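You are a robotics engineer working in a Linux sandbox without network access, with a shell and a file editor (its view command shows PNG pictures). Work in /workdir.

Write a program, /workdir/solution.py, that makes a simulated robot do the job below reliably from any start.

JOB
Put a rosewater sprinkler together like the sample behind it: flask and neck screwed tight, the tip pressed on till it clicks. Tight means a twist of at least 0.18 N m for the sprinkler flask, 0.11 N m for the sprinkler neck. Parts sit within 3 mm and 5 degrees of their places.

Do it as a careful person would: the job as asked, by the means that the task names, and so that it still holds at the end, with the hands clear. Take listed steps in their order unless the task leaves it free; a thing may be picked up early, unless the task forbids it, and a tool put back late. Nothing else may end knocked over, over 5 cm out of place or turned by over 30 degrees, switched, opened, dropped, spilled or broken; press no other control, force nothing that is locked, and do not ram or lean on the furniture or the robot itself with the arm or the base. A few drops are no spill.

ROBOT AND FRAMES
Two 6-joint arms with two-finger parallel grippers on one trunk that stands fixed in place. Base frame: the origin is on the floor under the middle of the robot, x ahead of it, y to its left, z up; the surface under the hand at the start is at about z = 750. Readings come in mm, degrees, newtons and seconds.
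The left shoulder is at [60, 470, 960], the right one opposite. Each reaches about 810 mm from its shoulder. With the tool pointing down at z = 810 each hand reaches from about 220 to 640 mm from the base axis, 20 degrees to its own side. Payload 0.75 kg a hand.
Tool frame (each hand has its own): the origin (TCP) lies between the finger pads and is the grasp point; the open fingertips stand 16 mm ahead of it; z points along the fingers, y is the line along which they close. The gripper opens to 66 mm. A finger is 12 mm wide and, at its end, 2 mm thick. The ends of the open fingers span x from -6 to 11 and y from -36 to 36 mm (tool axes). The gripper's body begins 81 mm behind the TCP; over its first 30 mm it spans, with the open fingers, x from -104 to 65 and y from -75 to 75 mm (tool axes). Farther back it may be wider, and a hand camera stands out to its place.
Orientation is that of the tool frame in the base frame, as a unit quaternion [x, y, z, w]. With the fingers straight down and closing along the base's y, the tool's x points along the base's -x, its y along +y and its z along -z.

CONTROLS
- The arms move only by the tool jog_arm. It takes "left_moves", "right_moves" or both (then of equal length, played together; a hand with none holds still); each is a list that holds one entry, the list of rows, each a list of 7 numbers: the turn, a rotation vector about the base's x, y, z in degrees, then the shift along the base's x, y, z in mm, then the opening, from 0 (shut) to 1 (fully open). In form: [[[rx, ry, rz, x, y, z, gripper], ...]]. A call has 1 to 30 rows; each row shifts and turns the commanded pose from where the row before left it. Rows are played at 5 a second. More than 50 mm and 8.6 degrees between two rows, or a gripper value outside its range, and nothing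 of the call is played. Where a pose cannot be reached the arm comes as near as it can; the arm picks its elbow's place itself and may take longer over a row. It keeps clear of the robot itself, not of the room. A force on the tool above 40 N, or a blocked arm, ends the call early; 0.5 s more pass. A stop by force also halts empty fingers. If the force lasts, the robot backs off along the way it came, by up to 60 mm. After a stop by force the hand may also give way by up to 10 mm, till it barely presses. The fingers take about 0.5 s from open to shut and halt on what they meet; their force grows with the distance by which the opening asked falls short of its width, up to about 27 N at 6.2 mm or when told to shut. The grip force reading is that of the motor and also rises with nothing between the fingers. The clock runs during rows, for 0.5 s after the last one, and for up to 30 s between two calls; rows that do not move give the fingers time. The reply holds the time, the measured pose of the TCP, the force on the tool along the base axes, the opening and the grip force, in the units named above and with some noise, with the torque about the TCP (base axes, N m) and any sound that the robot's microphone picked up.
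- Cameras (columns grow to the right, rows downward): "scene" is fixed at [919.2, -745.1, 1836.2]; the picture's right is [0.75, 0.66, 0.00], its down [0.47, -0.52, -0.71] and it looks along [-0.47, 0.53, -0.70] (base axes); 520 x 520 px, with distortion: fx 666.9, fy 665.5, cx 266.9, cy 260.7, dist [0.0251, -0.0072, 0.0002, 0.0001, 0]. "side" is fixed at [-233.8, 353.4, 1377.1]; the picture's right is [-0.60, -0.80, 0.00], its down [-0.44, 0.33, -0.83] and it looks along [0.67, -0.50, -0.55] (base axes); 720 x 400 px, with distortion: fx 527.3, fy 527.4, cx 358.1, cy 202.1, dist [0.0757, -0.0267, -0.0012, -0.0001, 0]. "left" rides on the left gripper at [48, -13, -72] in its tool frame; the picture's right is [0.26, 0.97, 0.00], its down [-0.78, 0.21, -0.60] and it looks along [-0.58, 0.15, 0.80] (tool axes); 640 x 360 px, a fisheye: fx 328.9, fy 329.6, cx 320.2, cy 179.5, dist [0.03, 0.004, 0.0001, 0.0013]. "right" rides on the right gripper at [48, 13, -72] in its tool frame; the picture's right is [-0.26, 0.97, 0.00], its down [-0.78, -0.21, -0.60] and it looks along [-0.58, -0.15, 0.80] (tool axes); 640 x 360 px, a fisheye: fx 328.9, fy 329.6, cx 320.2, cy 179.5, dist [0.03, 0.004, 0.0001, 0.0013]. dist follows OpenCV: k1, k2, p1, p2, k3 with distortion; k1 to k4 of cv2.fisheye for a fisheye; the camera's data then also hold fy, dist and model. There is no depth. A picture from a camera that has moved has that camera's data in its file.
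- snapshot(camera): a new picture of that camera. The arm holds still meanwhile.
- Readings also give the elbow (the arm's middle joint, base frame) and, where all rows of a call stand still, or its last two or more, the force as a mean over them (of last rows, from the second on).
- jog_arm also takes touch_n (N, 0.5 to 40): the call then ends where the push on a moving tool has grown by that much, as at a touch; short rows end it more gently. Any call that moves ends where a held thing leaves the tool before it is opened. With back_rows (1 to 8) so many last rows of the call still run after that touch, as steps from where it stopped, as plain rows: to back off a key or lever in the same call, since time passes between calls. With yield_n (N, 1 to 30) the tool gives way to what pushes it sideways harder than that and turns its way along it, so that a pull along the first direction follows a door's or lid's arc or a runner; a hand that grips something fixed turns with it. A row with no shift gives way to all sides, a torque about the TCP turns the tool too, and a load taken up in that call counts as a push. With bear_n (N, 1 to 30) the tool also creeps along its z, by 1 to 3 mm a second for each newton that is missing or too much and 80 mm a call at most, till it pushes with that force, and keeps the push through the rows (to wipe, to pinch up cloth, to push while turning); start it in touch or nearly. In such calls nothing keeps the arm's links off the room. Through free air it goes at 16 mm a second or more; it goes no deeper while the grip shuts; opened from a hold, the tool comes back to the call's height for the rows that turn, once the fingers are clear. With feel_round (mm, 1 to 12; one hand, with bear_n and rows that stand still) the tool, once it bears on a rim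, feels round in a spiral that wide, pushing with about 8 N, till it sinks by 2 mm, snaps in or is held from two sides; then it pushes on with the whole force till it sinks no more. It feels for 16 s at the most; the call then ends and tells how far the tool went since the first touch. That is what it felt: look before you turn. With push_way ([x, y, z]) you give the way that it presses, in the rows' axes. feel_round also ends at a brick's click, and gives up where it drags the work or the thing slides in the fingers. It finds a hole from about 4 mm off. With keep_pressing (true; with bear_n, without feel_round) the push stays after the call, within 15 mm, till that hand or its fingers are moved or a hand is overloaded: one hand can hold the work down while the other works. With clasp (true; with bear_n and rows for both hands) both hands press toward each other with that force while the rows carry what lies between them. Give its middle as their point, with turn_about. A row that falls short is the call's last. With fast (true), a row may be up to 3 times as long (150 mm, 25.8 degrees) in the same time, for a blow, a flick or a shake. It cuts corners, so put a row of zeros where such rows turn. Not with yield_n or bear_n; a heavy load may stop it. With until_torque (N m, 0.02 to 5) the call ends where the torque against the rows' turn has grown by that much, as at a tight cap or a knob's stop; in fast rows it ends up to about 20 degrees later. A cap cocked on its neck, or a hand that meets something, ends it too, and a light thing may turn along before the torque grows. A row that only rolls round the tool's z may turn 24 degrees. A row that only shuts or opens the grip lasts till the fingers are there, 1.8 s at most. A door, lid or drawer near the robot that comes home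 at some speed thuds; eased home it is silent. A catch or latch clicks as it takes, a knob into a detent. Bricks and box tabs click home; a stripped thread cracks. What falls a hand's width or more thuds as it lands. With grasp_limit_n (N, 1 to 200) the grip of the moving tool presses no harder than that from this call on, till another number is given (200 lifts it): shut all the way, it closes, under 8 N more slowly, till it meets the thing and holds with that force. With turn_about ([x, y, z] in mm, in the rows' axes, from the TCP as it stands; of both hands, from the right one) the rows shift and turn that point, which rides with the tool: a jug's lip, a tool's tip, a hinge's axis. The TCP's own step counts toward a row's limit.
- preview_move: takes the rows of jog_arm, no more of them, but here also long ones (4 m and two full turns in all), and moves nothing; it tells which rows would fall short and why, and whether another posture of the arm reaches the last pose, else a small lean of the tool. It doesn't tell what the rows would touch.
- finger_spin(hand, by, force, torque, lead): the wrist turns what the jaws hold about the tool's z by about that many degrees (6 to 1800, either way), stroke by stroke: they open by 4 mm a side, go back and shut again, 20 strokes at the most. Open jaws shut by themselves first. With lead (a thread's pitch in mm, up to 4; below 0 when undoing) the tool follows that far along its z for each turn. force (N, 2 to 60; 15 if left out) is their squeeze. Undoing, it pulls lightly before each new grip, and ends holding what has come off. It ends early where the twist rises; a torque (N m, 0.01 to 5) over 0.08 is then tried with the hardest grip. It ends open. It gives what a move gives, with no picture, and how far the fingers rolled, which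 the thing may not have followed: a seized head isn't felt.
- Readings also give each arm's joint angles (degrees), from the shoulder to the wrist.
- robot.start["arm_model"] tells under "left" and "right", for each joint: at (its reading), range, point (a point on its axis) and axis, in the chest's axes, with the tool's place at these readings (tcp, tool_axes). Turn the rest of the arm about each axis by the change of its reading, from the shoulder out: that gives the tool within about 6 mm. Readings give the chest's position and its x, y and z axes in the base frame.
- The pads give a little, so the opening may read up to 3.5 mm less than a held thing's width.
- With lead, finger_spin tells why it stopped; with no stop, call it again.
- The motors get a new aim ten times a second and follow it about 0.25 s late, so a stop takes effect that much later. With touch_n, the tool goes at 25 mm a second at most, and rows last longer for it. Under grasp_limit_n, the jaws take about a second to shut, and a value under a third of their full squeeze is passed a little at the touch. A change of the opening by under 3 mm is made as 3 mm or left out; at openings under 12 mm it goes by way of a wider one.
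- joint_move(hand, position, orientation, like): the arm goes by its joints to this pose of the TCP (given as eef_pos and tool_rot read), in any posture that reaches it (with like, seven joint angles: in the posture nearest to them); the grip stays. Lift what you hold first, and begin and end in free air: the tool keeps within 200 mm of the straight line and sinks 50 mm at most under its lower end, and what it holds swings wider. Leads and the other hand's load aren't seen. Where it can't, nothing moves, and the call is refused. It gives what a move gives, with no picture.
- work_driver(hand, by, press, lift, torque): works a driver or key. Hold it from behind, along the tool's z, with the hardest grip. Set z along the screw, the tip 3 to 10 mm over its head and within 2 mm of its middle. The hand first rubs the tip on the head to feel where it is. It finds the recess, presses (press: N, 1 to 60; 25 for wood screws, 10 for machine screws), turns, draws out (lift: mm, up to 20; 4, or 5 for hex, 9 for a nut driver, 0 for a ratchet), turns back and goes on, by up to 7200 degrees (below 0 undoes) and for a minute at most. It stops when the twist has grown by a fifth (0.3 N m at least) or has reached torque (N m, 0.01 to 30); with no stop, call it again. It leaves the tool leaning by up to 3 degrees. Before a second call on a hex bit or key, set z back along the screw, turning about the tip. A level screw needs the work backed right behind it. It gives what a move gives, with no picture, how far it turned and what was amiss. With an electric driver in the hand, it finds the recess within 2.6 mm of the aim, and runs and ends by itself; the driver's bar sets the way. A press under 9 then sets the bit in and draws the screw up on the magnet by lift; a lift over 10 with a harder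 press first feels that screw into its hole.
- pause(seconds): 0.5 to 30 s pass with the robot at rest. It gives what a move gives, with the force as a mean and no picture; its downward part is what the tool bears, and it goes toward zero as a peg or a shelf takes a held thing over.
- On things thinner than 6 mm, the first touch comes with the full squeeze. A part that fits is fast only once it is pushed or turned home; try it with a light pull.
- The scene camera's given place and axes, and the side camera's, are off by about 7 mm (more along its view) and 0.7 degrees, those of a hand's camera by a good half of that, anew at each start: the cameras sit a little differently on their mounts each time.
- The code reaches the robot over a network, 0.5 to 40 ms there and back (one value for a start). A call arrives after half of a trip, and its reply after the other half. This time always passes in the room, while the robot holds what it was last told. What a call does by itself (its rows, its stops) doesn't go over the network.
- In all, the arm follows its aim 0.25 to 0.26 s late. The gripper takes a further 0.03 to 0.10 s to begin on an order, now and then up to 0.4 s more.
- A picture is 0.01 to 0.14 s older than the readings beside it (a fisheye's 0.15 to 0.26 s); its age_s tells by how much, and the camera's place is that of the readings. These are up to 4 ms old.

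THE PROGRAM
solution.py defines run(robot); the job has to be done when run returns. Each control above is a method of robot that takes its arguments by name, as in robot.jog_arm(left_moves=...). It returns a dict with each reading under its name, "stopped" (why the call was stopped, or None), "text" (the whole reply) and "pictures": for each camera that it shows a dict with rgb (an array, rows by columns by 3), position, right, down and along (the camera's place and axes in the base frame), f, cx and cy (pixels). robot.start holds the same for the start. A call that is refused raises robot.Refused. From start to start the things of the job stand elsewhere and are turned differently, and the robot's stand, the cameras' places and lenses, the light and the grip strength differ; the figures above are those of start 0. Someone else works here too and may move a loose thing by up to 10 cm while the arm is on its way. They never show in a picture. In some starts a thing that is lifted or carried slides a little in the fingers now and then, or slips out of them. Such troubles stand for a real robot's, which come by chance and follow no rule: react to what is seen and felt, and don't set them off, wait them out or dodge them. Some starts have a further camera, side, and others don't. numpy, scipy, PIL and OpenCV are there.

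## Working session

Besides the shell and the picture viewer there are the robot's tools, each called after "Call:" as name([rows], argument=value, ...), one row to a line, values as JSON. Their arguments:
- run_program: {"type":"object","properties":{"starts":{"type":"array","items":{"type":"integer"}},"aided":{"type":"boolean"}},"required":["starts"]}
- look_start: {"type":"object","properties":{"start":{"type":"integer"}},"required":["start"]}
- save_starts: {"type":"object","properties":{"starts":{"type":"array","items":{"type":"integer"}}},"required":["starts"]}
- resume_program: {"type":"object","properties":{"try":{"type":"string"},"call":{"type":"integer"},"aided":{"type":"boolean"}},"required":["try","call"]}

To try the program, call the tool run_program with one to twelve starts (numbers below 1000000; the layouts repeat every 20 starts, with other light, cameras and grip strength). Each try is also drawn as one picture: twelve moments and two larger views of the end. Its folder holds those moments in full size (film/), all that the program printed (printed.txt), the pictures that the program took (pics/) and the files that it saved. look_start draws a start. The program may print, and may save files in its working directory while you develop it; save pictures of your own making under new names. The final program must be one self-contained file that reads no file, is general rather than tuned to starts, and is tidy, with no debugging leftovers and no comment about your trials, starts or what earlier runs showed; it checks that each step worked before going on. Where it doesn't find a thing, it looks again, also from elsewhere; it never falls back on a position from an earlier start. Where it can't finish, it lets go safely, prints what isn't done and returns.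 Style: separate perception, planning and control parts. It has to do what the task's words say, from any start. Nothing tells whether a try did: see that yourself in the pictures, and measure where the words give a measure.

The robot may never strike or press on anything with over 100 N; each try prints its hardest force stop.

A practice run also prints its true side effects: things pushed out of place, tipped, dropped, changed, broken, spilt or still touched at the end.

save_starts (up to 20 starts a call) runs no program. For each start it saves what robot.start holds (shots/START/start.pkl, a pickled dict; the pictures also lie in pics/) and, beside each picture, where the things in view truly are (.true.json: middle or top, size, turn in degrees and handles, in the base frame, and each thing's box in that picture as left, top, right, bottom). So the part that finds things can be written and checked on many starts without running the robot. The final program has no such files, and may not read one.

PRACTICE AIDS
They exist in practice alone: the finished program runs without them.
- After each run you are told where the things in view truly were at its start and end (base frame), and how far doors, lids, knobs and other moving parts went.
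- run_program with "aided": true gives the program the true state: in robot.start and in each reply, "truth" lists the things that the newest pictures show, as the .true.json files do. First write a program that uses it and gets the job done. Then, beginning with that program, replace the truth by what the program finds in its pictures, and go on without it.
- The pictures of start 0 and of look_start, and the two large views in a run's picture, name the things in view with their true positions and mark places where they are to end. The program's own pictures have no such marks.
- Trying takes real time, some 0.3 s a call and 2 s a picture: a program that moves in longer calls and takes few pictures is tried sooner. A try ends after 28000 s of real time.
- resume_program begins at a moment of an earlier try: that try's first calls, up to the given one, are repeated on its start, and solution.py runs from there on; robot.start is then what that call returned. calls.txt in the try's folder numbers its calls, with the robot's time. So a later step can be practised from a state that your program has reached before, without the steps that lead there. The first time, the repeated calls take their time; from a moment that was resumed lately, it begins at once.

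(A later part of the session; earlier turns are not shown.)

View /workdir/v/a.png

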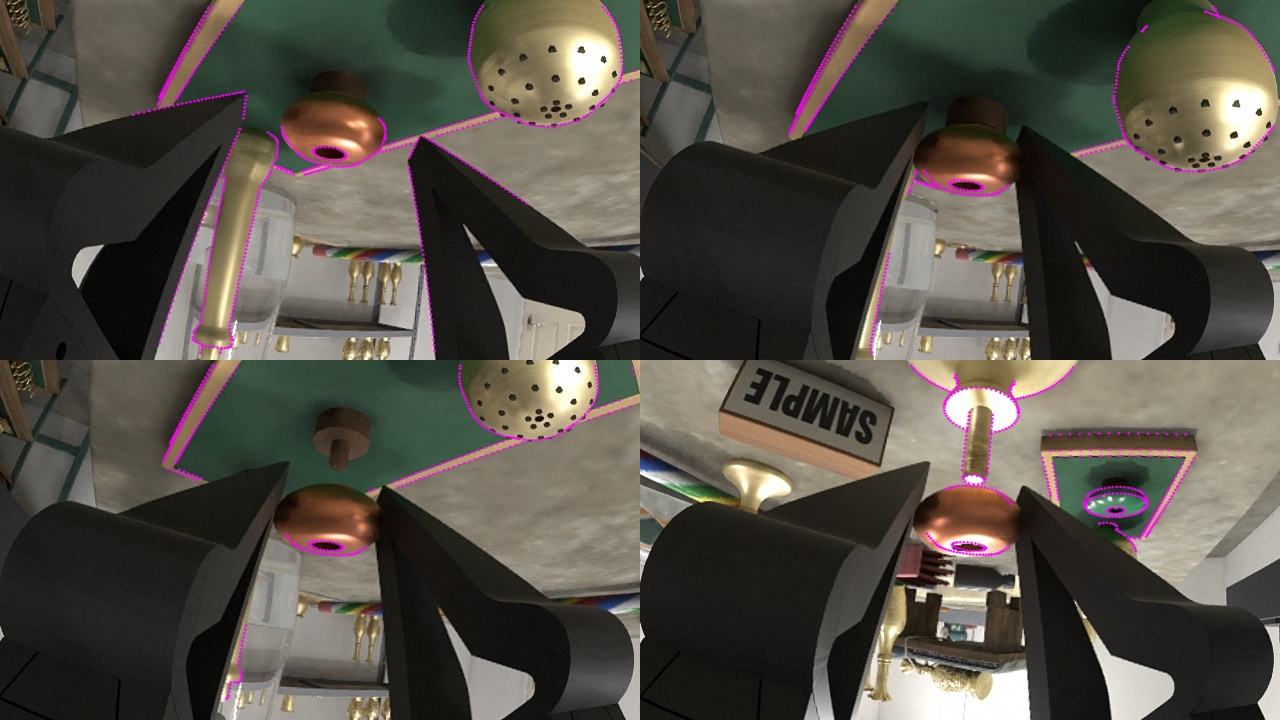

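```bash
cd /workdir && ls && wc -l src/*.py && cat src/a_geometry.py
```

```text
an1.py
an2.py
armfit.py
bundle.py
cam.py
col.py
dev2.py
dev3.py
devlib.py
devtruth.py
e1.py
e10.py
e11.py
e2.py
e3.py
e4.py
e5.py
e6.py
e7.py
e8.py
e9.py
fingerfit.py
fit004.pkl
fitset.py
fm_left.npy
fm_right.npy
jl.py
kin.py
lg.py
mk.sh
off.py
ov.py
pics
prof.pkl
rect.py
runs
shapes.py
shots
solution.py
src
start0
t1.py
t2.py
t3.py
t4.py
t5.py
t6.py
t7.py
t8.py
tools.py
v
  356 src/a_geometry.py
  322 src/b_belief.py
   25 src/c_eyes.py
  265 src/d_planning.py
  286 src/e_control.py
 1254 total
"""Puts a rosewater sprinkler together: foot, bead, flask, collar, neck, tip.

Lengths are in mm, angles in degrees, poses are 4 x 4 matrices in the base frame.
"""
from collections import namedtuple

import cv2
import numpy as np
from scipy.spatial.transform import Rotation

HANDS = ("left", "right")
TABLE_Z = 750.0
OPENING = 66.0
UP = np.array([0.0, 0.0, 1.0])
DEG = np.pi / 180


# ======================================================================== geometry

def turn(vector):
    """Rotation matrix of a rotation vector in degrees."""
    return cv2.Rodrigues(np.asarray(vector, float) * DEG)[0]


def turn_vector(rotation):
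    return Rotation.from_matrix(rotation).as_rotvec() / DEG


def pose(position=(0, 0, 0), rotation=np.eye(3)):
    result = np.eye(4)
    result[:3, :3], result[:3, 3] = rotation, position
    return result


def inverse(frame):
    return pose(-frame[:3, 3] @ frame[:3, :3], frame[:3, :3].T)


def outward(frame, points):
    """Points given in a frame, in the axes that the frame itself is given in."""
    return np.asarray(points, float) @ frame[:3, :3].T + frame[:3, 3]


def inward(frame, points):
    return (np.asarray(points, float) - frame[:3, 3]) @ frame[:3, :3]


def shifted(frame, shift):
    return pose(frame[:3, 3] + shift, frame[:3, :3])


def difference(goal, frame):
    """The turn and the shift that take a frame to a goal."""
    return np.r_[turn_vector(goal[:3, :3] @ frame[:3, :3].T), goal[:3, 3] - frame[:3, 3]]


def unit(vectors):
    return vectors / (np.linalg.norm(vectors, axis=-1, keepdims=True) + 1e-12)


def angle_between(a, b):
    return np.arctan2(np.linalg.norm(np.cross(a, b)), np.dot(a, b)) / DEG


def rotation_onto(a, b):
    """The shortest rotation that takes direction a to direction b."""
    return turn(unit(np.cross(a, b)) * angle_between(a, b))


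def bearing(vector):
    return np.arctan2(vector[1], vector[0]) / DEG


def ramp(values, low, high):
    return np.clip((values - low) / (high - low), 0, 1)


class Lens:
    """A pinhole camera with distortion, or a fisheye."""

    def __init__(self, data):
        self.focal = np.array([data["f"], data.get("fy", data["f"])], float)
        self.centre = np.array([data["cx"], data["cy"]], float)
        self.k = np.array(data.get("dist", [0] * 5), float)
        self.fisheye = data.get("model") == "fisheye"
        self.size = np.array(data["rgb"].shape[1::-1])

    def project(self, points):
        k = self.k
        if self.fisheye:
            radius = np.hypot(points[..., 0], points[..., 1]) + 1e-12
            angle = np.arctan2(radius, points[..., 2])
            a2 = angle * angle
            scale = angle * (1 + a2 * (k[0] + a2 * (k[1] + a2 * (k[2] + a2 * k[3])))) / radius
            return points[..., :2] * scale[..., None] * self.focal + self.centre
        depth = np.maximum(points[..., 2], 1e-6)
        x, y = points[..., 0] / depth, points[..., 1] / depth
        r2 = np.minimum(x * x + y * y, 2.0)
        scale = 1 + r2 * (k[0] + r2 * (k[1] + r2 * k[4]))
        plane = np.stack([x * scale + 2 * k[2] * x * y + k[3] * (r2 + 2 * x * x),
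                          y * scale + k[2] * (r2 + 2 * y * y) + 2 * k[3] * x * y], -1)
        return plane * self.focal + self.centre

    def covers(self, pixels, margin=5):
        return ((pixels > margin) & (pixels < self.size - 1 - margin)).all(-1)


class Chain:
    """Kinematics of one arm. Twists are columns: the turn, then the shift of the origin."""
    MOVING = [0, 1, 3, 4, 5, 6]

    def __init__(self, start, hand):
        model = start["arm_model"][hand]
        chest = pose(start["chest position"], np.array(start["chest axes"], float).T)
        self.zero = np.array(model["at"], float)[self.MOVING]
        self.limits = np.array(model["range"], float)[self.MOVING]
        self.points = outward(chest, np.array(model["point"])[self.MOVING])
        self.axes = unit(np.array(model["axis"], float)[self.MOVING] @ chest[:3, :3].T)
        tool_axes = Rotation.from_matrix(np.array(model["tool_axes"], float).T).as_matrix()
        self.tool = chest @ pose(model["tcp"], tool_axes)
        self.shoulder = self.points[1]

    def links(self, joints):
        """How far each link has moved from the model's posture."""
        frames, frame = [], np.eye(4)
        for point, axis, angle in zip(self.points, self.axes, joints - self.zero):
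            rotation = turn(axis * angle)
            frame = frame @ pose(point - rotation @ point, rotation)
            frames.append(frame)
        return np.array(frames)

    def forward(self, joints):
        return self.links(joints)[-1] @ self.tool

    def forward_twists(self, joints):
        frames = self.links(joints)
        axes = np.einsum("nij,nj->ni", frames[:, :3, :3], self.axes) * DEG
        points = np.einsum("nij,nj->ni", frames[:, :3, :3], self.points) + frames[:, :3, 3]
        return frames[-1] @ self.tool, np.vstack([axes.T, np.cross(points, axes).T])

    def forward_rates(self, joints):
        """The tool's pose, and its turn and the shift of its point for a degree of each joint."""
        tool, twists = self.forward_twists(joints)
        return tool, np.vstack([twists[:3] / DEG, twists[3:] + np.cross(twists[:3].T, tool[:3, 3]).T])

    def solve(self, goal, seed):
        """Joint angles near the seed that give the pose, or None."""
        joints = np.array(seed, float)
        for _ in range(40):
            tool, rates = self.forward_rates(joints)
            error = difference(goal, tool)
            if np.abs(error).max() < 1e-3:
                return joints
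            step = np.linalg.solve(rates.T @ rates + 1e-4 * np.eye(6), rates.T @ error)
            joints += step * min(1.0, 20 / np.abs(step).max())
        return None

    def refine(self, joints, read):
        """The joint angles that agree best with the rounded readings of both the joints and the tool's pose."""
        tool, rates = self.forward_rates(joints)
        weights = np.array([0.5, 0.5, 0.5, 0.4, 0.4, 0.4])
        return joints + np.linalg.solve(np.eye(6) + rates.T * weights @ rates, rates.T * weights @ difference(read, tool))


# ======================================================================== shapes

FELT, WOOD, BRASS, COPPER, RUBBER = range(5)
LIMB, CREASE = 0, 1


class Edges:
    """Sampled edges: points, tangents, directions out of the material, kind, material, weight."""

    def __init__(self):
        self.pieces = []

    def add(self, points, tangents, normals, kind, material, weight=1.0):
        count = len(points)
        self.pieces.append((points, np.broadcast_to(tangents, (count, 3)), np.broadcast_to(normals, (count, 3)),
                            np.broadcast_to(kind, count), np.full(count, material), np.full(count, weight)))

    def arrays(self):
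        return [np.concatenate(column) for column in zip(*self.pieces)]


class Lathe:
    """A solid of revolution; its profile (radius, height) runs from the bottom to the top."""

    def __init__(self, material, profile, bore=None):
        self.material, self.bore = material, bore
        self.profile = np.array(profile, float)
        self.radius, self.height = self.profile.max(0)
        heights = np.linspace(0, self.height, int(self.height / 9) + 2)
        self.skin = np.vstack([self._circle(r, 12, 0)[0] * r + z * UP for z in heights for r in [self.radius_at(z)]])

    def radius_at(self, height):
        return float(np.interp(height, self.profile[:, 1], self.profile[:, 0]))

    def edges(self, eye, step):
        corners = np.vstack([[0, 0], self.profile, [0, self.height]])
        spans = np.diff(corners, axis=0)
        lengths = np.linalg.norm(spans, axis=1)
        faces = np.c_[spans[:, 1], -spans[:, 0]] / lengths[:, None]
        toward = np.arctan2(eye[1], eye[0])
        swing = faces[:, 0] * (np.hypot(eye[0], eye[1]) + 1e-6)
        level = faces[:, 1] * (eye[2] - corners[:-1, 1]) - faces[:, 0] * corners[:-1, 0]
        edges = Edges()
        for i in np.flatnonzero(np.abs(level) < np.abs(swing)):
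            count = max(1, round(lengths[i] / step))
            along = corners[i] + ((np.arange(count) + 0.5) / count)[:, None] * spans[i]
            for side in (1, -1):
                angle = toward + side * np.arccos(-level[i] / swing[i])
                plane = np.array([[np.cos(angle), np.sin(angle), 0], UP])
                edges.add(along @ plane, spans[i] @ plane / lengths[i], faces[i] @ plane, LIMB, self.material)
        for i in range(1, len(corners) - 1):
            bend = np.arctan2(spans[i - 1, 0] * spans[i, 1] - spans[i - 1, 1] * spans[i, 0], spans[i - 1] @ spans[i])
            if bend <= 0:
                continue
            radial, tangent = self._circle(corners[i, 0], step, toward)
            facing = radial[:, 0] * np.cos(toward) + radial[:, 1] * np.sin(toward)
            below, above = (swing[j] * facing + level[j] > 0 for j in (i - 1, i))
            crease = below & above
            keep = (below != above) | (crease & (bend > 1.0))
            normal = np.where(crease[:, None], [1.0, 0.0], faces[i - 1] + faces[i])
            edges.add((corners[i, 0] * radial + corners[i, 1] * UP)[keep], tangent[keep],
                      (normal[:, :1] * radial + normal[:, 1:] * UP)[keep], crease[keep].astype(int), self.material)
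        if self.bore and eye[2] > self.height:
            radial, tangent = self._circle(self.bore, step, toward)
            edges.add(self.bore * radial + self.height * UP, tangent, -radial, CREASE, self.material)
        return edges.arrays()

    @staticmethod
    def _circle(radius, step, start):
        count = max(8, int(2 * np.pi * radius / step))
        angles = start + (np.arange(count) + 0.5) / count * 2 * np.pi
        cos, sin, zero = np.cos(angles), np.sin(angles), np.zeros(count)
        return np.c_[cos, sin, zero], np.c_[-sin, cos, zero]

    def hides(self, eye, points, grow):
        """Which of the points lie behind this solid, grown by so much, as seen from the eye."""
        rays = eye - points
        reach = np.linalg.norm(rays, axis=1, keepdims=True)
        rays = rays / reach
        rising = np.diff(self.profile[:, 1]) > 0.05
        (r0, z0), (r1, z1) = self.profile[:-1][rising].T, self.profile[1:][rising].T
        dz = np.where(np.abs(rays[:, 2:]) < 1e-6, 1e-6, rays[:, 2:])
        enter, leave = (z0 + 0.02 - points[:, 2:]) / dz, (z1 - 0.02 - points[:, 2:]) / dz
        near, far = np.maximum(np.minimum(enter, leave), 0.6), np.minimum(np.maximum(enter, leave), reach)
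        slope = (r1 - r0) / (z1 - z0)
        radius, growth = r0 + grow + slope * (points[:, 2:] - z0), slope * dz
        a = (rays[:, :2] ** 2).sum(1, keepdims=True) - growth ** 2
        b = (points[:, :2] * rays[:, :2]).sum(1, keepdims=True) - radius * growth
        c = (points[:, :2] ** 2).sum(1, keepdims=True) - radius ** 2
        deepest = np.clip(-b / np.maximum(a, 1e-9), near, far)
        inside = np.min([a * t * t + 2 * b * t + c for t in (near, far, deepest)], axis=0) < 0
        return ((near < far) & inside).any(1)


class Board:
    """A wooden tray lined with felt; pegs maps each part to its place along the tray and its height."""
    height, rim, felt_z = 10.5, 5.64, 11.4

    def __init__(self, length, pegs):
        self.half, self.pegs = np.array([length / 2, 44.9]), pegs
        self.radius = np.linalg.norm(self.half)
        self.corners = np.array([[1, -1], [1, 1], [-1, 1], [-1, -1.0]]) * self.half
        self.skin = np.array([[along, 0, 29.0] for along, _ in pegs.values()])

    def edges(self, eye, step):
        corners = np.array([[1, -1], [1, 1], [-1, 1], [-1, -1], [1, -1.0]])
        edges = Edges()
        for a, b in zip(corners[:-1], corners[1:]):
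            normal = (a + b) / 2
            facing = eye[:2] @ normal > self.half @ np.abs(normal)
            lines = [(self.half - self.rim, self.felt_z, LIMB, FELT, 1.0),
                     (self.half, self.height, CREASE if facing else LIMB, WOOD, 1.0)]
            if facing:
                lines.append((self.half, 0.0, LIMB, WOOD, 0.3))
            for half, height, kind, material, weight in lines:
                count = max(3, int(np.linalg.norm((b - a) * half) / step / 2))
                along = (np.arange(count) + 0.5) / count * 0.94 + 0.03
                edges.add(np.c_[(a + along[:, None] * (b - a)) * half, np.full(count, height)],
                          np.r_[(b - a) / 2, 0], np.r_[normal, 0], kind, material, weight)
        return edges.arrays()

    def hides(self, eye, points, grow):
        rays = eye - points
        rays = np.where(np.abs(rays) < 1e-9, 1e-9, rays)
        low = (np.r_[0.3 - self.half, 0] - points) / rays
        high = (np.r_[self.half - 0.3, self.height - 0.3] - points) / rays
        return np.maximum(np.minimum(low, high).max(1), 0) < np.minimum(np.maximum(low, high).min(1), 1)


class Fingers:
    """The edges of both fingers that their hand's camera sees against the room."""
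    CORNERS = np.array([[-1.14, 0.02, 15.38], [8.65, 0.56, 16.86], [-22.86, 6.09, -45.0], [15.82, 17.56, -20.0]])
    LINES = ((0, 1, 0.15, 0.85), (0, 2, 0.04, 1.0), (1, 3, 0.04, 1.0))
    SMALLEST_GAP = 33.0

    def __init__(self, gap):
        self.gap = gap

    def edges(self, eye, step):
        edges = Edges()
        for side in (1, -1):
            corners = (self.CORNERS + [0, self.gap / 2, 0]) * [1, side, 1]
            for a, b, first, last in self.LINES:
                span = corners[b] - corners[a]
                along = np.linspace(first, last, max(2, int(np.linalg.norm(span) / step / 1.5)))
                normal = unit(np.cross(span, corners[a] - eye))
                normal *= np.sign(normal @ (corners[a] - corners.mean(0)))
                edges.add(corners[a] + along[:, None] * span, unit(span), normal, LIMB, RUBBER)
        return edges.arrays()

    def hides(self, eye, points):
        rays, hidden = unit(points - eye), np.zeros(len(points), bool)
        for side in (1, -1):
            corners = (self.CORNERS + [0, self.gap / 2, 0]) * [1, side, 1]
            behind = np.maximum(points[:, 1] * side, eye[1] * side) > self.gap / 2
            for a, b, _, _ in self.LINES:
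                normal = unit(np.cross(corners[b] - corners[a], corners[a] - eye))
                behind &= rays @ normal * np.sign(normal @ (corners[a] - corners.mean(0))) < 0.012
            hidden |= behind
        return hidden


SHAPES = {
    "foot": Lathe(BRASS, [(35.5, 0), (36.6, 1.8), (36.6, 5), (35.4, 7.9), (25.6, 12.7), (15.9, 18.1), (11, 24.1),
                          (9.5, 28.6), (8.9, 34.8), (12.1, 41.6), (12.1, 42.2), (3.8, 42.2), (3.8, 65.1), (3.1, 67)]),
    "bead": Lathe(COPPER, [(9.6, 0), (15, 5.6), (15.1, 6.9), (14.4, 9.6), (9.5, 14.1)], bore=4.7),
    "flask": Lathe(BRASS, [(10.8, 0), (10.8, 4.5), (17.7, 9.2), (25.1, 17.5), (27.1, 22), (29.1, 35.1), (27.7, 44.4),
                           (24.9, 52.5), (16.2, 62.8), (11.7, 67.3), (12.9, 72.5), (4.6, 72.5), (4.6, 90), (4.1, 92)]),
    "collar": Lathe(FELT, [(11.1, 0), (19.1, 3.3), (20.3, 5.7), (20.1, 7.9), (11.4, 11)], bore=5.7),
    "neck": Lathe(BRASS, [(11.2, 0), (12.1, 5.9), (10.8, 14.1), (7.8, 21.6), (7.4, 40.1), (5.9, 82.5), (8, 87),
                          (8, 90), (4, 90), (4, 97.6), (3.1, 99.1)]),
    "tip": Lathe(BRASS, [(8.1, 0), (8.1, 4.2), (13, 11.2), (14.1, 16.7), (12.9, 22.6), (7.9, 26.8), (3.3, 28)]),
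    "small board": Board(170.0, {"collar": (-45, 20), "flask": (45, 12)}),
    "long board": Board(180.0, {"neck": (-60, 12), "bead": (0, 20), "tip": (60, 12)}),
}
BOARDS = ("small board", "long board")

# What a part goes onto; the height at which it is gripped and its width there; the height of its bottom
# over that of its base when merely put on and when home; the twist to reach (N m) if it is screwed.
Part = namedtuple("Part", "base waist width loose home twist")
PARTS = {
    "foot": Part(None, 39.0, 24.2, 0.0, 0.0, None),
    "bead": Part("foot", 6.5, 30.2, 42.2, 42.2, None),
    "flask": Part("foot", 35.0, 58.2, 59.9, 56.3, 0.18),
    "collar": Part("flask", 6.5, 40.6, 72.5, 72.5, None),
    "neck": Part("flask", 33.0, 15.5, 87.1, 83.5, 0.11),
    "tip": Part("neck", 16.7, 28.2, 94.0, 90.0, None),
}


class Setback(Exception):
    """A step did not work out; it may be tried again after a new look at things."""
```

```bash
cd /workdir && cat src/b_belief.py src/c_eyes.py
```

```text
# ======================================================================== perception: pictures

class Picture:
    """A picture with its colours sorted into materials, and with the robot's own parts masked."""

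    def __init__(self, camera, data, joints, gaps):
        self.camera, self.joints, self.gaps = camera, joints, gaps
        self.lens = Lens(data)
        self.given = given_pose(data)
        rgb = data["rgb"].astype(np.float32)
        lab = cv2.cvtColor(cv2.GaussianBlur(rgb / 255, (0, 0), 0.7), cv2.COLOR_RGB2Lab)
        self.colour = lab * np.float32([0.6, 1, 1])
        self.materials = self._materials(rgb)
        self.masked = self._robot_mask(rgb)

    @staticmethod
    def _materials(rgb):
        smooth = np.log(cv2.GaussianBlur(rgb, (0, 0), 0.8) + 12)
        red, yellow = smooth[..., 0] - smooth[..., 1], smooth[..., 1] - smooth[..., 2]
        light = rgb.mean(2)
        grey = (light > 60) & (rgb.max(2) < 245) & (np.abs(red - 0.03) < 0.1) & (np.abs(yellow - 0.1) < 0.11)
        if grey.sum() < 100:
            grey = np.ones_like(grey)
        red, yellow, level = red - np.median(red[grey]), yellow - np.median(yellow[grey]), np.median(light[grey])
        glare = ramp(smooth[..., :2].mean(2), np.log(min(1.45 * level, 225) + 12), np.log(min(1.8 * level, 250) + 13))
        lit = ramp(light, 25, 45)
        felt = ramp(-red, 0.12, 0.3)
        wood = ramp(red, 0.04, 0.13) * ramp(yellow, 0.03, 0.1) * lit
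        brass = np.maximum(ramp(yellow, 0.06, 0.18) * ramp(red, -0.35, -0.15) * ramp(red, 0.22, 0.12) * lit, glare)
        copper = np.maximum(ramp(red, 0.12, 0.3), 0.7 * glare)
        rubber = ramp(light, 0.7 * level, 0.4 * level) * (1 - felt)
        return np.dstack([felt, wood, brass, copper, rubber]).astype(np.float32)

    @staticmethod
    def _robot_mask(rgb):
        smooth = cv2.GaussianBlur(rgb, (0, 0), 1.5)
        light = smooth.mean(2)
        dark = (light < 0.42 * np.percentile(light, 75)) & (smooth[..., 1] - smooth[..., 0] < 9)
        dark = cv2.morphologyEx(dark.astype(np.uint8), cv2.MORPH_OPEN, np.ones((5, 5)))
        _, labels, stats, _ = cv2.connectedComponentsWithStats(dark)
        large = stats[:, cv2.CC_STAT_AREA] > 1500
        large[0] = False
        return cv2.dilate(large[labels].astype(np.uint8), np.ones((9, 9))) > 0

    @staticmethod
    def sample(image, pixels):
        pixels = pixels.astype(np.float32)
        return cv2.remap(image, pixels[..., 0], pixels[..., 1], cv2.INTER_LINEAR, borderMode=cv2.BORDER_REPLICATE)

    def match(self, outline, spread):
        """For each outline point: how far along its normal the fitting edge lies, and how clear that edge is."""
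        reach = np.ceil(3 * spread.max() + 2.5)
        steps = np.arange(-reach, reach + 0.1, 0.5)
        normals = outline["normal"]
        pixels = outline["pixel"][:, None] + steps[:, None] * normals[:, None]
        sideways = np.c_[normals[:, 1], -normals[:, 0]][:, None]
        colour = sum(self.sample(self.colour, pixels + k * sideways) for k in (-1, 0, 1)) / 3
        rows = np.arange(len(normals))
        material = np.dstack([self.sample(self.materials[..., k], pixels) for k in range(5)])[rows, :, outline["material"]]
        slope = np.linalg.norm(colour[:, 2:] - colour[:, :-2], axis=2)[:, 2:-2]
        middle, steps = slope[:, 1:-1], steps[4:-4]
        crease = (outline["kind"] == CREASE)[:, None]
        gate = np.where(crease, 0.5 * (0.05 + material[:, :-8]), 0.05 + material[:, :-8] * (1 - 0.7 * material[:, 8:]))
        quality = ((middle >= slope[:, :-2]) & (middle > slope[:, 2:])) * middle / (middle + 5) * gate
        score = quality * np.exp(-steps ** 2 / (2 * spread[:, None] ** 2)) * (np.abs(steps) < 3 * spread[:, None])
        best = score.argmax(1)
        before, peak, after = (slope[rows, best + k] for k in range(3))
        fraction = 0.25 * (before - after) / np.minimum(before - 2 * peak + after, -1e-6)
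        found = score[rows, best] > 0
        return (steps[best] + fraction) * found, quality[rows, best] * found


def given_pose(data):
    axes = Rotation.from_matrix(np.c_[data["right"], data["down"], data["along"]]).as_matrix()
    return pose(data["position"], axes)


def read_pose(reading, hand):
    return pose(reading[hand + "_eef_pos"], Rotation.from_quat(reading[hand + "_tool_rot"]).as_matrix())


# ======================================================================== perception: where things are

class Body:
    """A thing with its nominal place in the frame of its parent: the room (None), a hand or another body."""

    def __init__(self, shape, parent, place):
        self.shape, self.parent, self.place = shape, parent, place


class Belief:
    """One Gaussian over the arms' joint errors, the cameras' mounts and the poses of all bodies.

    Each has a block of six numbers. Pictures update them all at once, by fitting outlines to edges.
    """
    JOINT_ERROR = np.array([1.5, 1.5, 1.5, 2.5, 2.5, 3.0])
    JOINT_DRIFT = np.array([0.06, 0.08, 0.08, 0.15, 0.15, 0.15])
    DRIFT_LENGTH = 15.0
    HAND_MOUNT = np.array([0.45, 0.45, 0.45, 2.5, 2.5, 5.0])
    FIXED_MOUNT = np.array([0.6, 0.6, 0.6, 6.0, 6.0, 12.0])
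    EDGE_NOISE = 1.5
    SPREADS = (9.0, 6.0, 4.0, 2.8, 2.0, 1.4, 1.1)

    def __init__(self, start):
        self.mean, self.covariance = np.zeros(0), np.zeros((0, 0))
        self.blocks, self.priors, self.bodies = {}, {}, {}
        self.chains = {hand: Chain(start, hand) for hand in HANDS}
        self.mounts = {hand: inverse(read_pose(start, hand)) @ given_pose(start["pictures"][hand]) for hand in HANDS}
        self.joints = {hand: self.chains[hand].zero for hand in HANDS}
        self.cameras = tuple(start["pictures"])
        for hand in HANDS:
            self._restart(("error", hand), self.JOINT_ERROR)
            self._restart(("drift", hand), self.JOINT_DRIFT)
        for camera in self.cameras:
            self._restart(("mount", camera), self.HAND_MOUNT if camera in HANDS else self.FIXED_MOUNT)

    # ---------------------------------------------------------------- bookkeeping

    def _restart(self, key, sigma):
        if key not in self.blocks:
            self.blocks[key] = slice(len(self.mean), len(self.mean) + 6)
            self.mean, self.covariance = np.pad(self.mean, (0, 6)), np.pad(self.covariance, (0, 6))
        block = self.blocks[key]
        self.priors[key] = np.square(sigma)
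        self.mean[block] = self.covariance[block] = self.covariance[:, block] = 0
        self.covariance[block, block] = np.diag(self.priors[key])

    def put(self, name, shape, parent, place, sigma):
        """Starts a body anew at a place in its parent's frame; sigma is for its turn, then its shift."""
        self.bodies[name] = Body(shape, parent, place)
        self._restart(name, sigma)

    def loosen(self, key, sigma):
        block = self.blocks[key]
        self.covariance[block, block] += np.diag(np.square(sigma))

    def forget_certainty(self):
        """Keeps the estimates but returns to the first uncertainty, so that pictures can be used once more."""
        self.covariance = np.diag(np.concatenate([self.priors[key] for key in self.blocks]))

    def hand_over(self, name, parent, sigma):
        """Ties a body, where it stands, to another parent, and adds to its uncertainty."""
        body, block = self.bodies[name], self.blocks[name]
        frame, twists = self.frame(name)
        parent_frame, parent_twists = self.frame(parent)
        change = np.eye(len(self.mean))
        change[block] = np.linalg.solve(self._own_twists(frame, frame), twists - parent_twists)
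        self.covariance = change @ self.covariance @ change.T
        body.parent, body.place = parent, inverse(parent_frame) @ frame
        self.mean[block] = 0
        self.loosen(name, sigma)

    def follow(self, joints):
        """Takes the arms' new readings; what was learnt for one posture only fades as they leave it."""
        for hand in HANDS:
            keep = self._kept_drift(hand, joints[hand])
            block = self.blocks["drift", hand]
            self.mean[block] *= keep
            self.covariance[block] *= keep
            self.covariance[:, block] *= keep
            self.loosen(("drift", hand), self.JOINT_DRIFT * np.sqrt(1 - keep ** 2))
            self.joints[hand] = joints[hand]

    def _kept_drift(self, hand, joints):
        way = np.linalg.norm((joints - self.joints[hand]) * [1, 1, 1, 1, 1, 0.1])
        return np.exp(-way / self.DRIFT_LENGTH)

    def carrier(self, name):
        """The hand that a body goes with, or None."""
        while name in self.bodies:
            name = self.bodies[name].parent
        return name

    def stack(self, name):
        """A body and all that sit on it."""
        return [name, *(upper for other, body in self.bodies.items() if body.parent == name for upper in self.stack(other))]

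    def joint_error(self, hand, joints):
        """True less read joint angles, near these readings."""
        drift = self.mean[self.blocks["drift", hand]] * self._kept_drift(hand, joints)
        return self.mean[self.blocks["error", hand]] + drift

    # ---------------------------------------------------------------- frames

    @staticmethod
    def _own_twists(frame, nominal):
        axes = frame[:3, :3] * DEG
        return np.block([[axes, np.zeros((3, 3))], [np.cross(frame[:3, 3], axes.T).T, nominal[:3, :3]]])

    def _displaced(self, key, nominal, twists):
        block = self.blocks[key]
        frame = nominal @ pose(self.mean[block][3:], turn(self.mean[block][:3]))
        twists = twists.copy()
        twists[:, block] += self._own_twists(frame, nominal)
        return frame, twists

    def frame(self, name):
        """The pose of a body or a tool, and how each number of the estimate moves it."""
        twists = np.zeros((6, len(self.mean)))
        if name is None:
            return np.eye(4), twists
        if name in HANDS:
            joints = self.joints[name]
            tool, by_joint = self.chains[name].forward_twists(joints + self.joint_error(name, joints))
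            twists[:, self.blocks["error", name]] = twists[:, self.blocks["drift", name]] = by_joint
            return tool, twists
        body = self.bodies[name]
        parent, twists = self.frame(body.parent)
        return self._displaced(name, parent @ body.place, twists)

    def camera_frame(self, picture):
        if picture.camera not in HANDS:
            return self._displaced(("mount", picture.camera), picture.given, self.frame(None)[1])
        tool, twists = self.frame(picture.camera)
        return self._displaced(("mount", picture.camera), tool @ self.mounts[picture.camera], twists)

    def pose(self, name):
        return self.frame(name)[0]

    def position(self, name):
        return self.pose(name)[:3, 3]

    def relative(self, name, other):
        return inverse(self.pose(other)) @ self.pose(name)

    def doubt(self, name, other, point):
        """Covariance of the gap between two frames at a point of the room."""
        twists = self.frame(name)[1] - self.frame(other)[1]
        rates = twists[3:] + np.cross(twists[:3].T, point).T
        return rates @ self.covariance @ rates.T

    # ---------------------------------------------------------------- fitting

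    def outline(self, picture, names, spacing=3.5):
        """The visible edge points of these bodies, with the rate at which the estimate moves each across its edge."""
        camera, camera_twists = self.camera_frame(picture)
        lens, eye = picture.lens, camera[:3, 3]
        frames = {name: self.frame(name) for name in self.bodies}
        seen = [(name, self.bodies[name].shape, *frames[name]) for name in names]
        fingers = None
        if picture.camera in HANDS:
            fingers, (tool, tool_twists) = Fingers(picture.gaps[picture.camera]), self.frame(picture.camera)
            if fingers.gap > Fingers.SMALLEST_GAP:
                seen.append(("fingers", fingers, tool, tool_twists))
        pieces = []
        for name, shape, frame, twists in seen:
            step = spacing * np.linalg.norm(eye - frame[:3, 3]) / lens.focal[0]
            points, tangents, normals, kind, material, weight = shape.edges(inward(frame, eye), step)
            points = outward(frame, points)
            local = inward(camera, points)
            pixels = lens.project(local)
            keep = (local[:, 2] > 5) & lens.covers(pixels)
            if name != "fingers":
                keep[keep] = ~picture.masked[pixels[keep, 1].astype(int), pixels[keep, 0].astype(int)]
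                if fingers:
                    keep &= ~fingers.hides(inward(tool, eye), inward(tool, points))
            for other, body in self.bodies.items():
                keep[keep] = ~self._hidden(body.shape, frames[other][0], eye, points[keep], -0.25 if other == name else 1.0)
            rates = np.stack([(lens.project(local[keep] + 1e-2 * axis) - pixels[keep]) / 1e-2 for axis in camera[:3, :3]], -1)
            along = unit(np.einsum("nij,nj->ni", rates, tangents[keep] @ frame[:3, :3].T))
            across = np.c_[-along[:, 1], along[:, 0]]
            gradient = np.einsum("ni,nij->nj", across, rates)
            side = np.where((gradient * (normals[keep] @ frame[:3, :3].T)).sum(1, keepdims=True) < 0, -1.0, 1.0)
            gradient *= side
            pieces.append(dict(name=np.full(keep.sum(), name), pixel=pixels[keep], normal=across * side, kind=kind[keep],
                               material=material[keep], weight=weight[keep],
                               rate=np.c_[np.cross(points[keep], gradient), gradient] @ (twists - camera_twists)))
        return {key: np.concatenate([piece[key] for piece in pieces]) for key in pieces[0]} if pieces else None

    @staticmethod
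    def _hidden(shape, frame, eye, points, grow):
        middle = outward(frame, [0, 0, shape.height / 2]) - eye
        size = np.hypot(shape.radius, shape.height / 2) + 2
        near = np.linalg.norm(np.cross(unit(points - eye), middle), axis=1) < size
        if near.any():
            near[near] = shape.hides(inward(frame, eye), inward(frame, points[near]), grow)
        return near

    def observe(self, picture, names, pins=()):
        """Fits these bodies to the picture. Returns, for each, how well it fits (0 to 1) and its count of edge points.

        Pins (body, point on it, pixel) tell roughly where a body shows; they only start the fit.
        """
        prior, information = self.mean.copy(), np.linalg.inv(self.covariance)
        for _ in range(3 if pins else 0):
            rates, misses = self._pinned(picture, pins)
            self.mean += np.linalg.solve(information + rates.T @ rates / 4, rates.T @ misses / 4 + information @ (prior - self.mean))
        for widest in self.SPREADS:
            outline = self.outline(picture, names)
            if outline is None or len(outline["name"]) < 3:
                self.mean = prior
                return {name: (0.0, 0) for name in names}
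            rates = outline["rate"]
            spread = np.clip(2 * np.sqrt(((rates @ self.covariance) * rates).sum(1)), self.SPREADS[-1], widest)
            misses, quality = picture.match(outline, spread)
            step = np.zeros_like(prior)
            for _ in range(5):
                left = misses - rates @ step
                weight = quality * outline["weight"] / (1 + (left / (0.6 * spread)) ** 2) / self.EDGE_NOISE ** 2
                total = information + rates.T @ (rates * weight[:, None])
                step = np.linalg.solve(total, rates.T @ (weight * misses) + information @ (prior - self.mean))
            self.mean += step
        self.covariance = np.linalg.inv((total + total.T) / 2)
        agreement = quality * (np.abs(misses - rates @ step) < 1.2)
        limb = outline["kind"] == LIMB
        return {name: (float(agreement[mine].mean()) if mine.any() else 0.0, int(mine.sum()))
                for name in (*names, "fingers") for mine in [limb & (outline["name"] == name)]}

    def _pinned(self, picture, pins):
        camera, camera_twists = self.camera_frame(picture)
        rates, misses = [], []
        for name, point, pixel in pins:
            frame, twists = self.frame(name)
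            point = outward(frame, point)
            local = inward(camera, point)
            shown = picture.lens.project(local)
            gradient = (picture.lens.project(local + 1e-2 * camera[:3, :3]) - shown).T / 1e-2
            rates.append(np.c_[np.cross(point, gradient), gradient] @ (twists - camera_twists))
            misses.append(pixel - shown)
        return np.vstack(rates), np.concatenate(misses)


class Eyes:
    """Keeps the belief up to date with the robot's readings and pictures."""

    def __init__(self, robot):
        self.robot, self.belief = robot, Belief(robot.start)
        self.note(robot.start)

    def note(self, reply):
        self.reading = reply
        self.belief.follow({hand: chain.refine(np.array(reply[hand + "_joint angles"])[Chain.MOVING], read_pose(reply, hand))
                            for hand, chain in self.belief.chains.items()})

    def picture(self, camera):
        belief = self.belief
        data = self.robot.snapshot(camera=camera)["pictures"][camera]
        joints = dict(belief.joints)
        if camera in HANDS:
            joints[camera] = belief.chains[camera].refine(joints[camera], given_pose(data) @ inverse(belief.mounts[camera]))
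            belief.follow(joints)
        return Picture(camera, data, joints, {hand: self.reading[hand + "_finger_gap"] for hand in HANDS})

    def look(self, camera):
        return self.belief.observe(self.picture(camera), list(self.belief.bodies))
```

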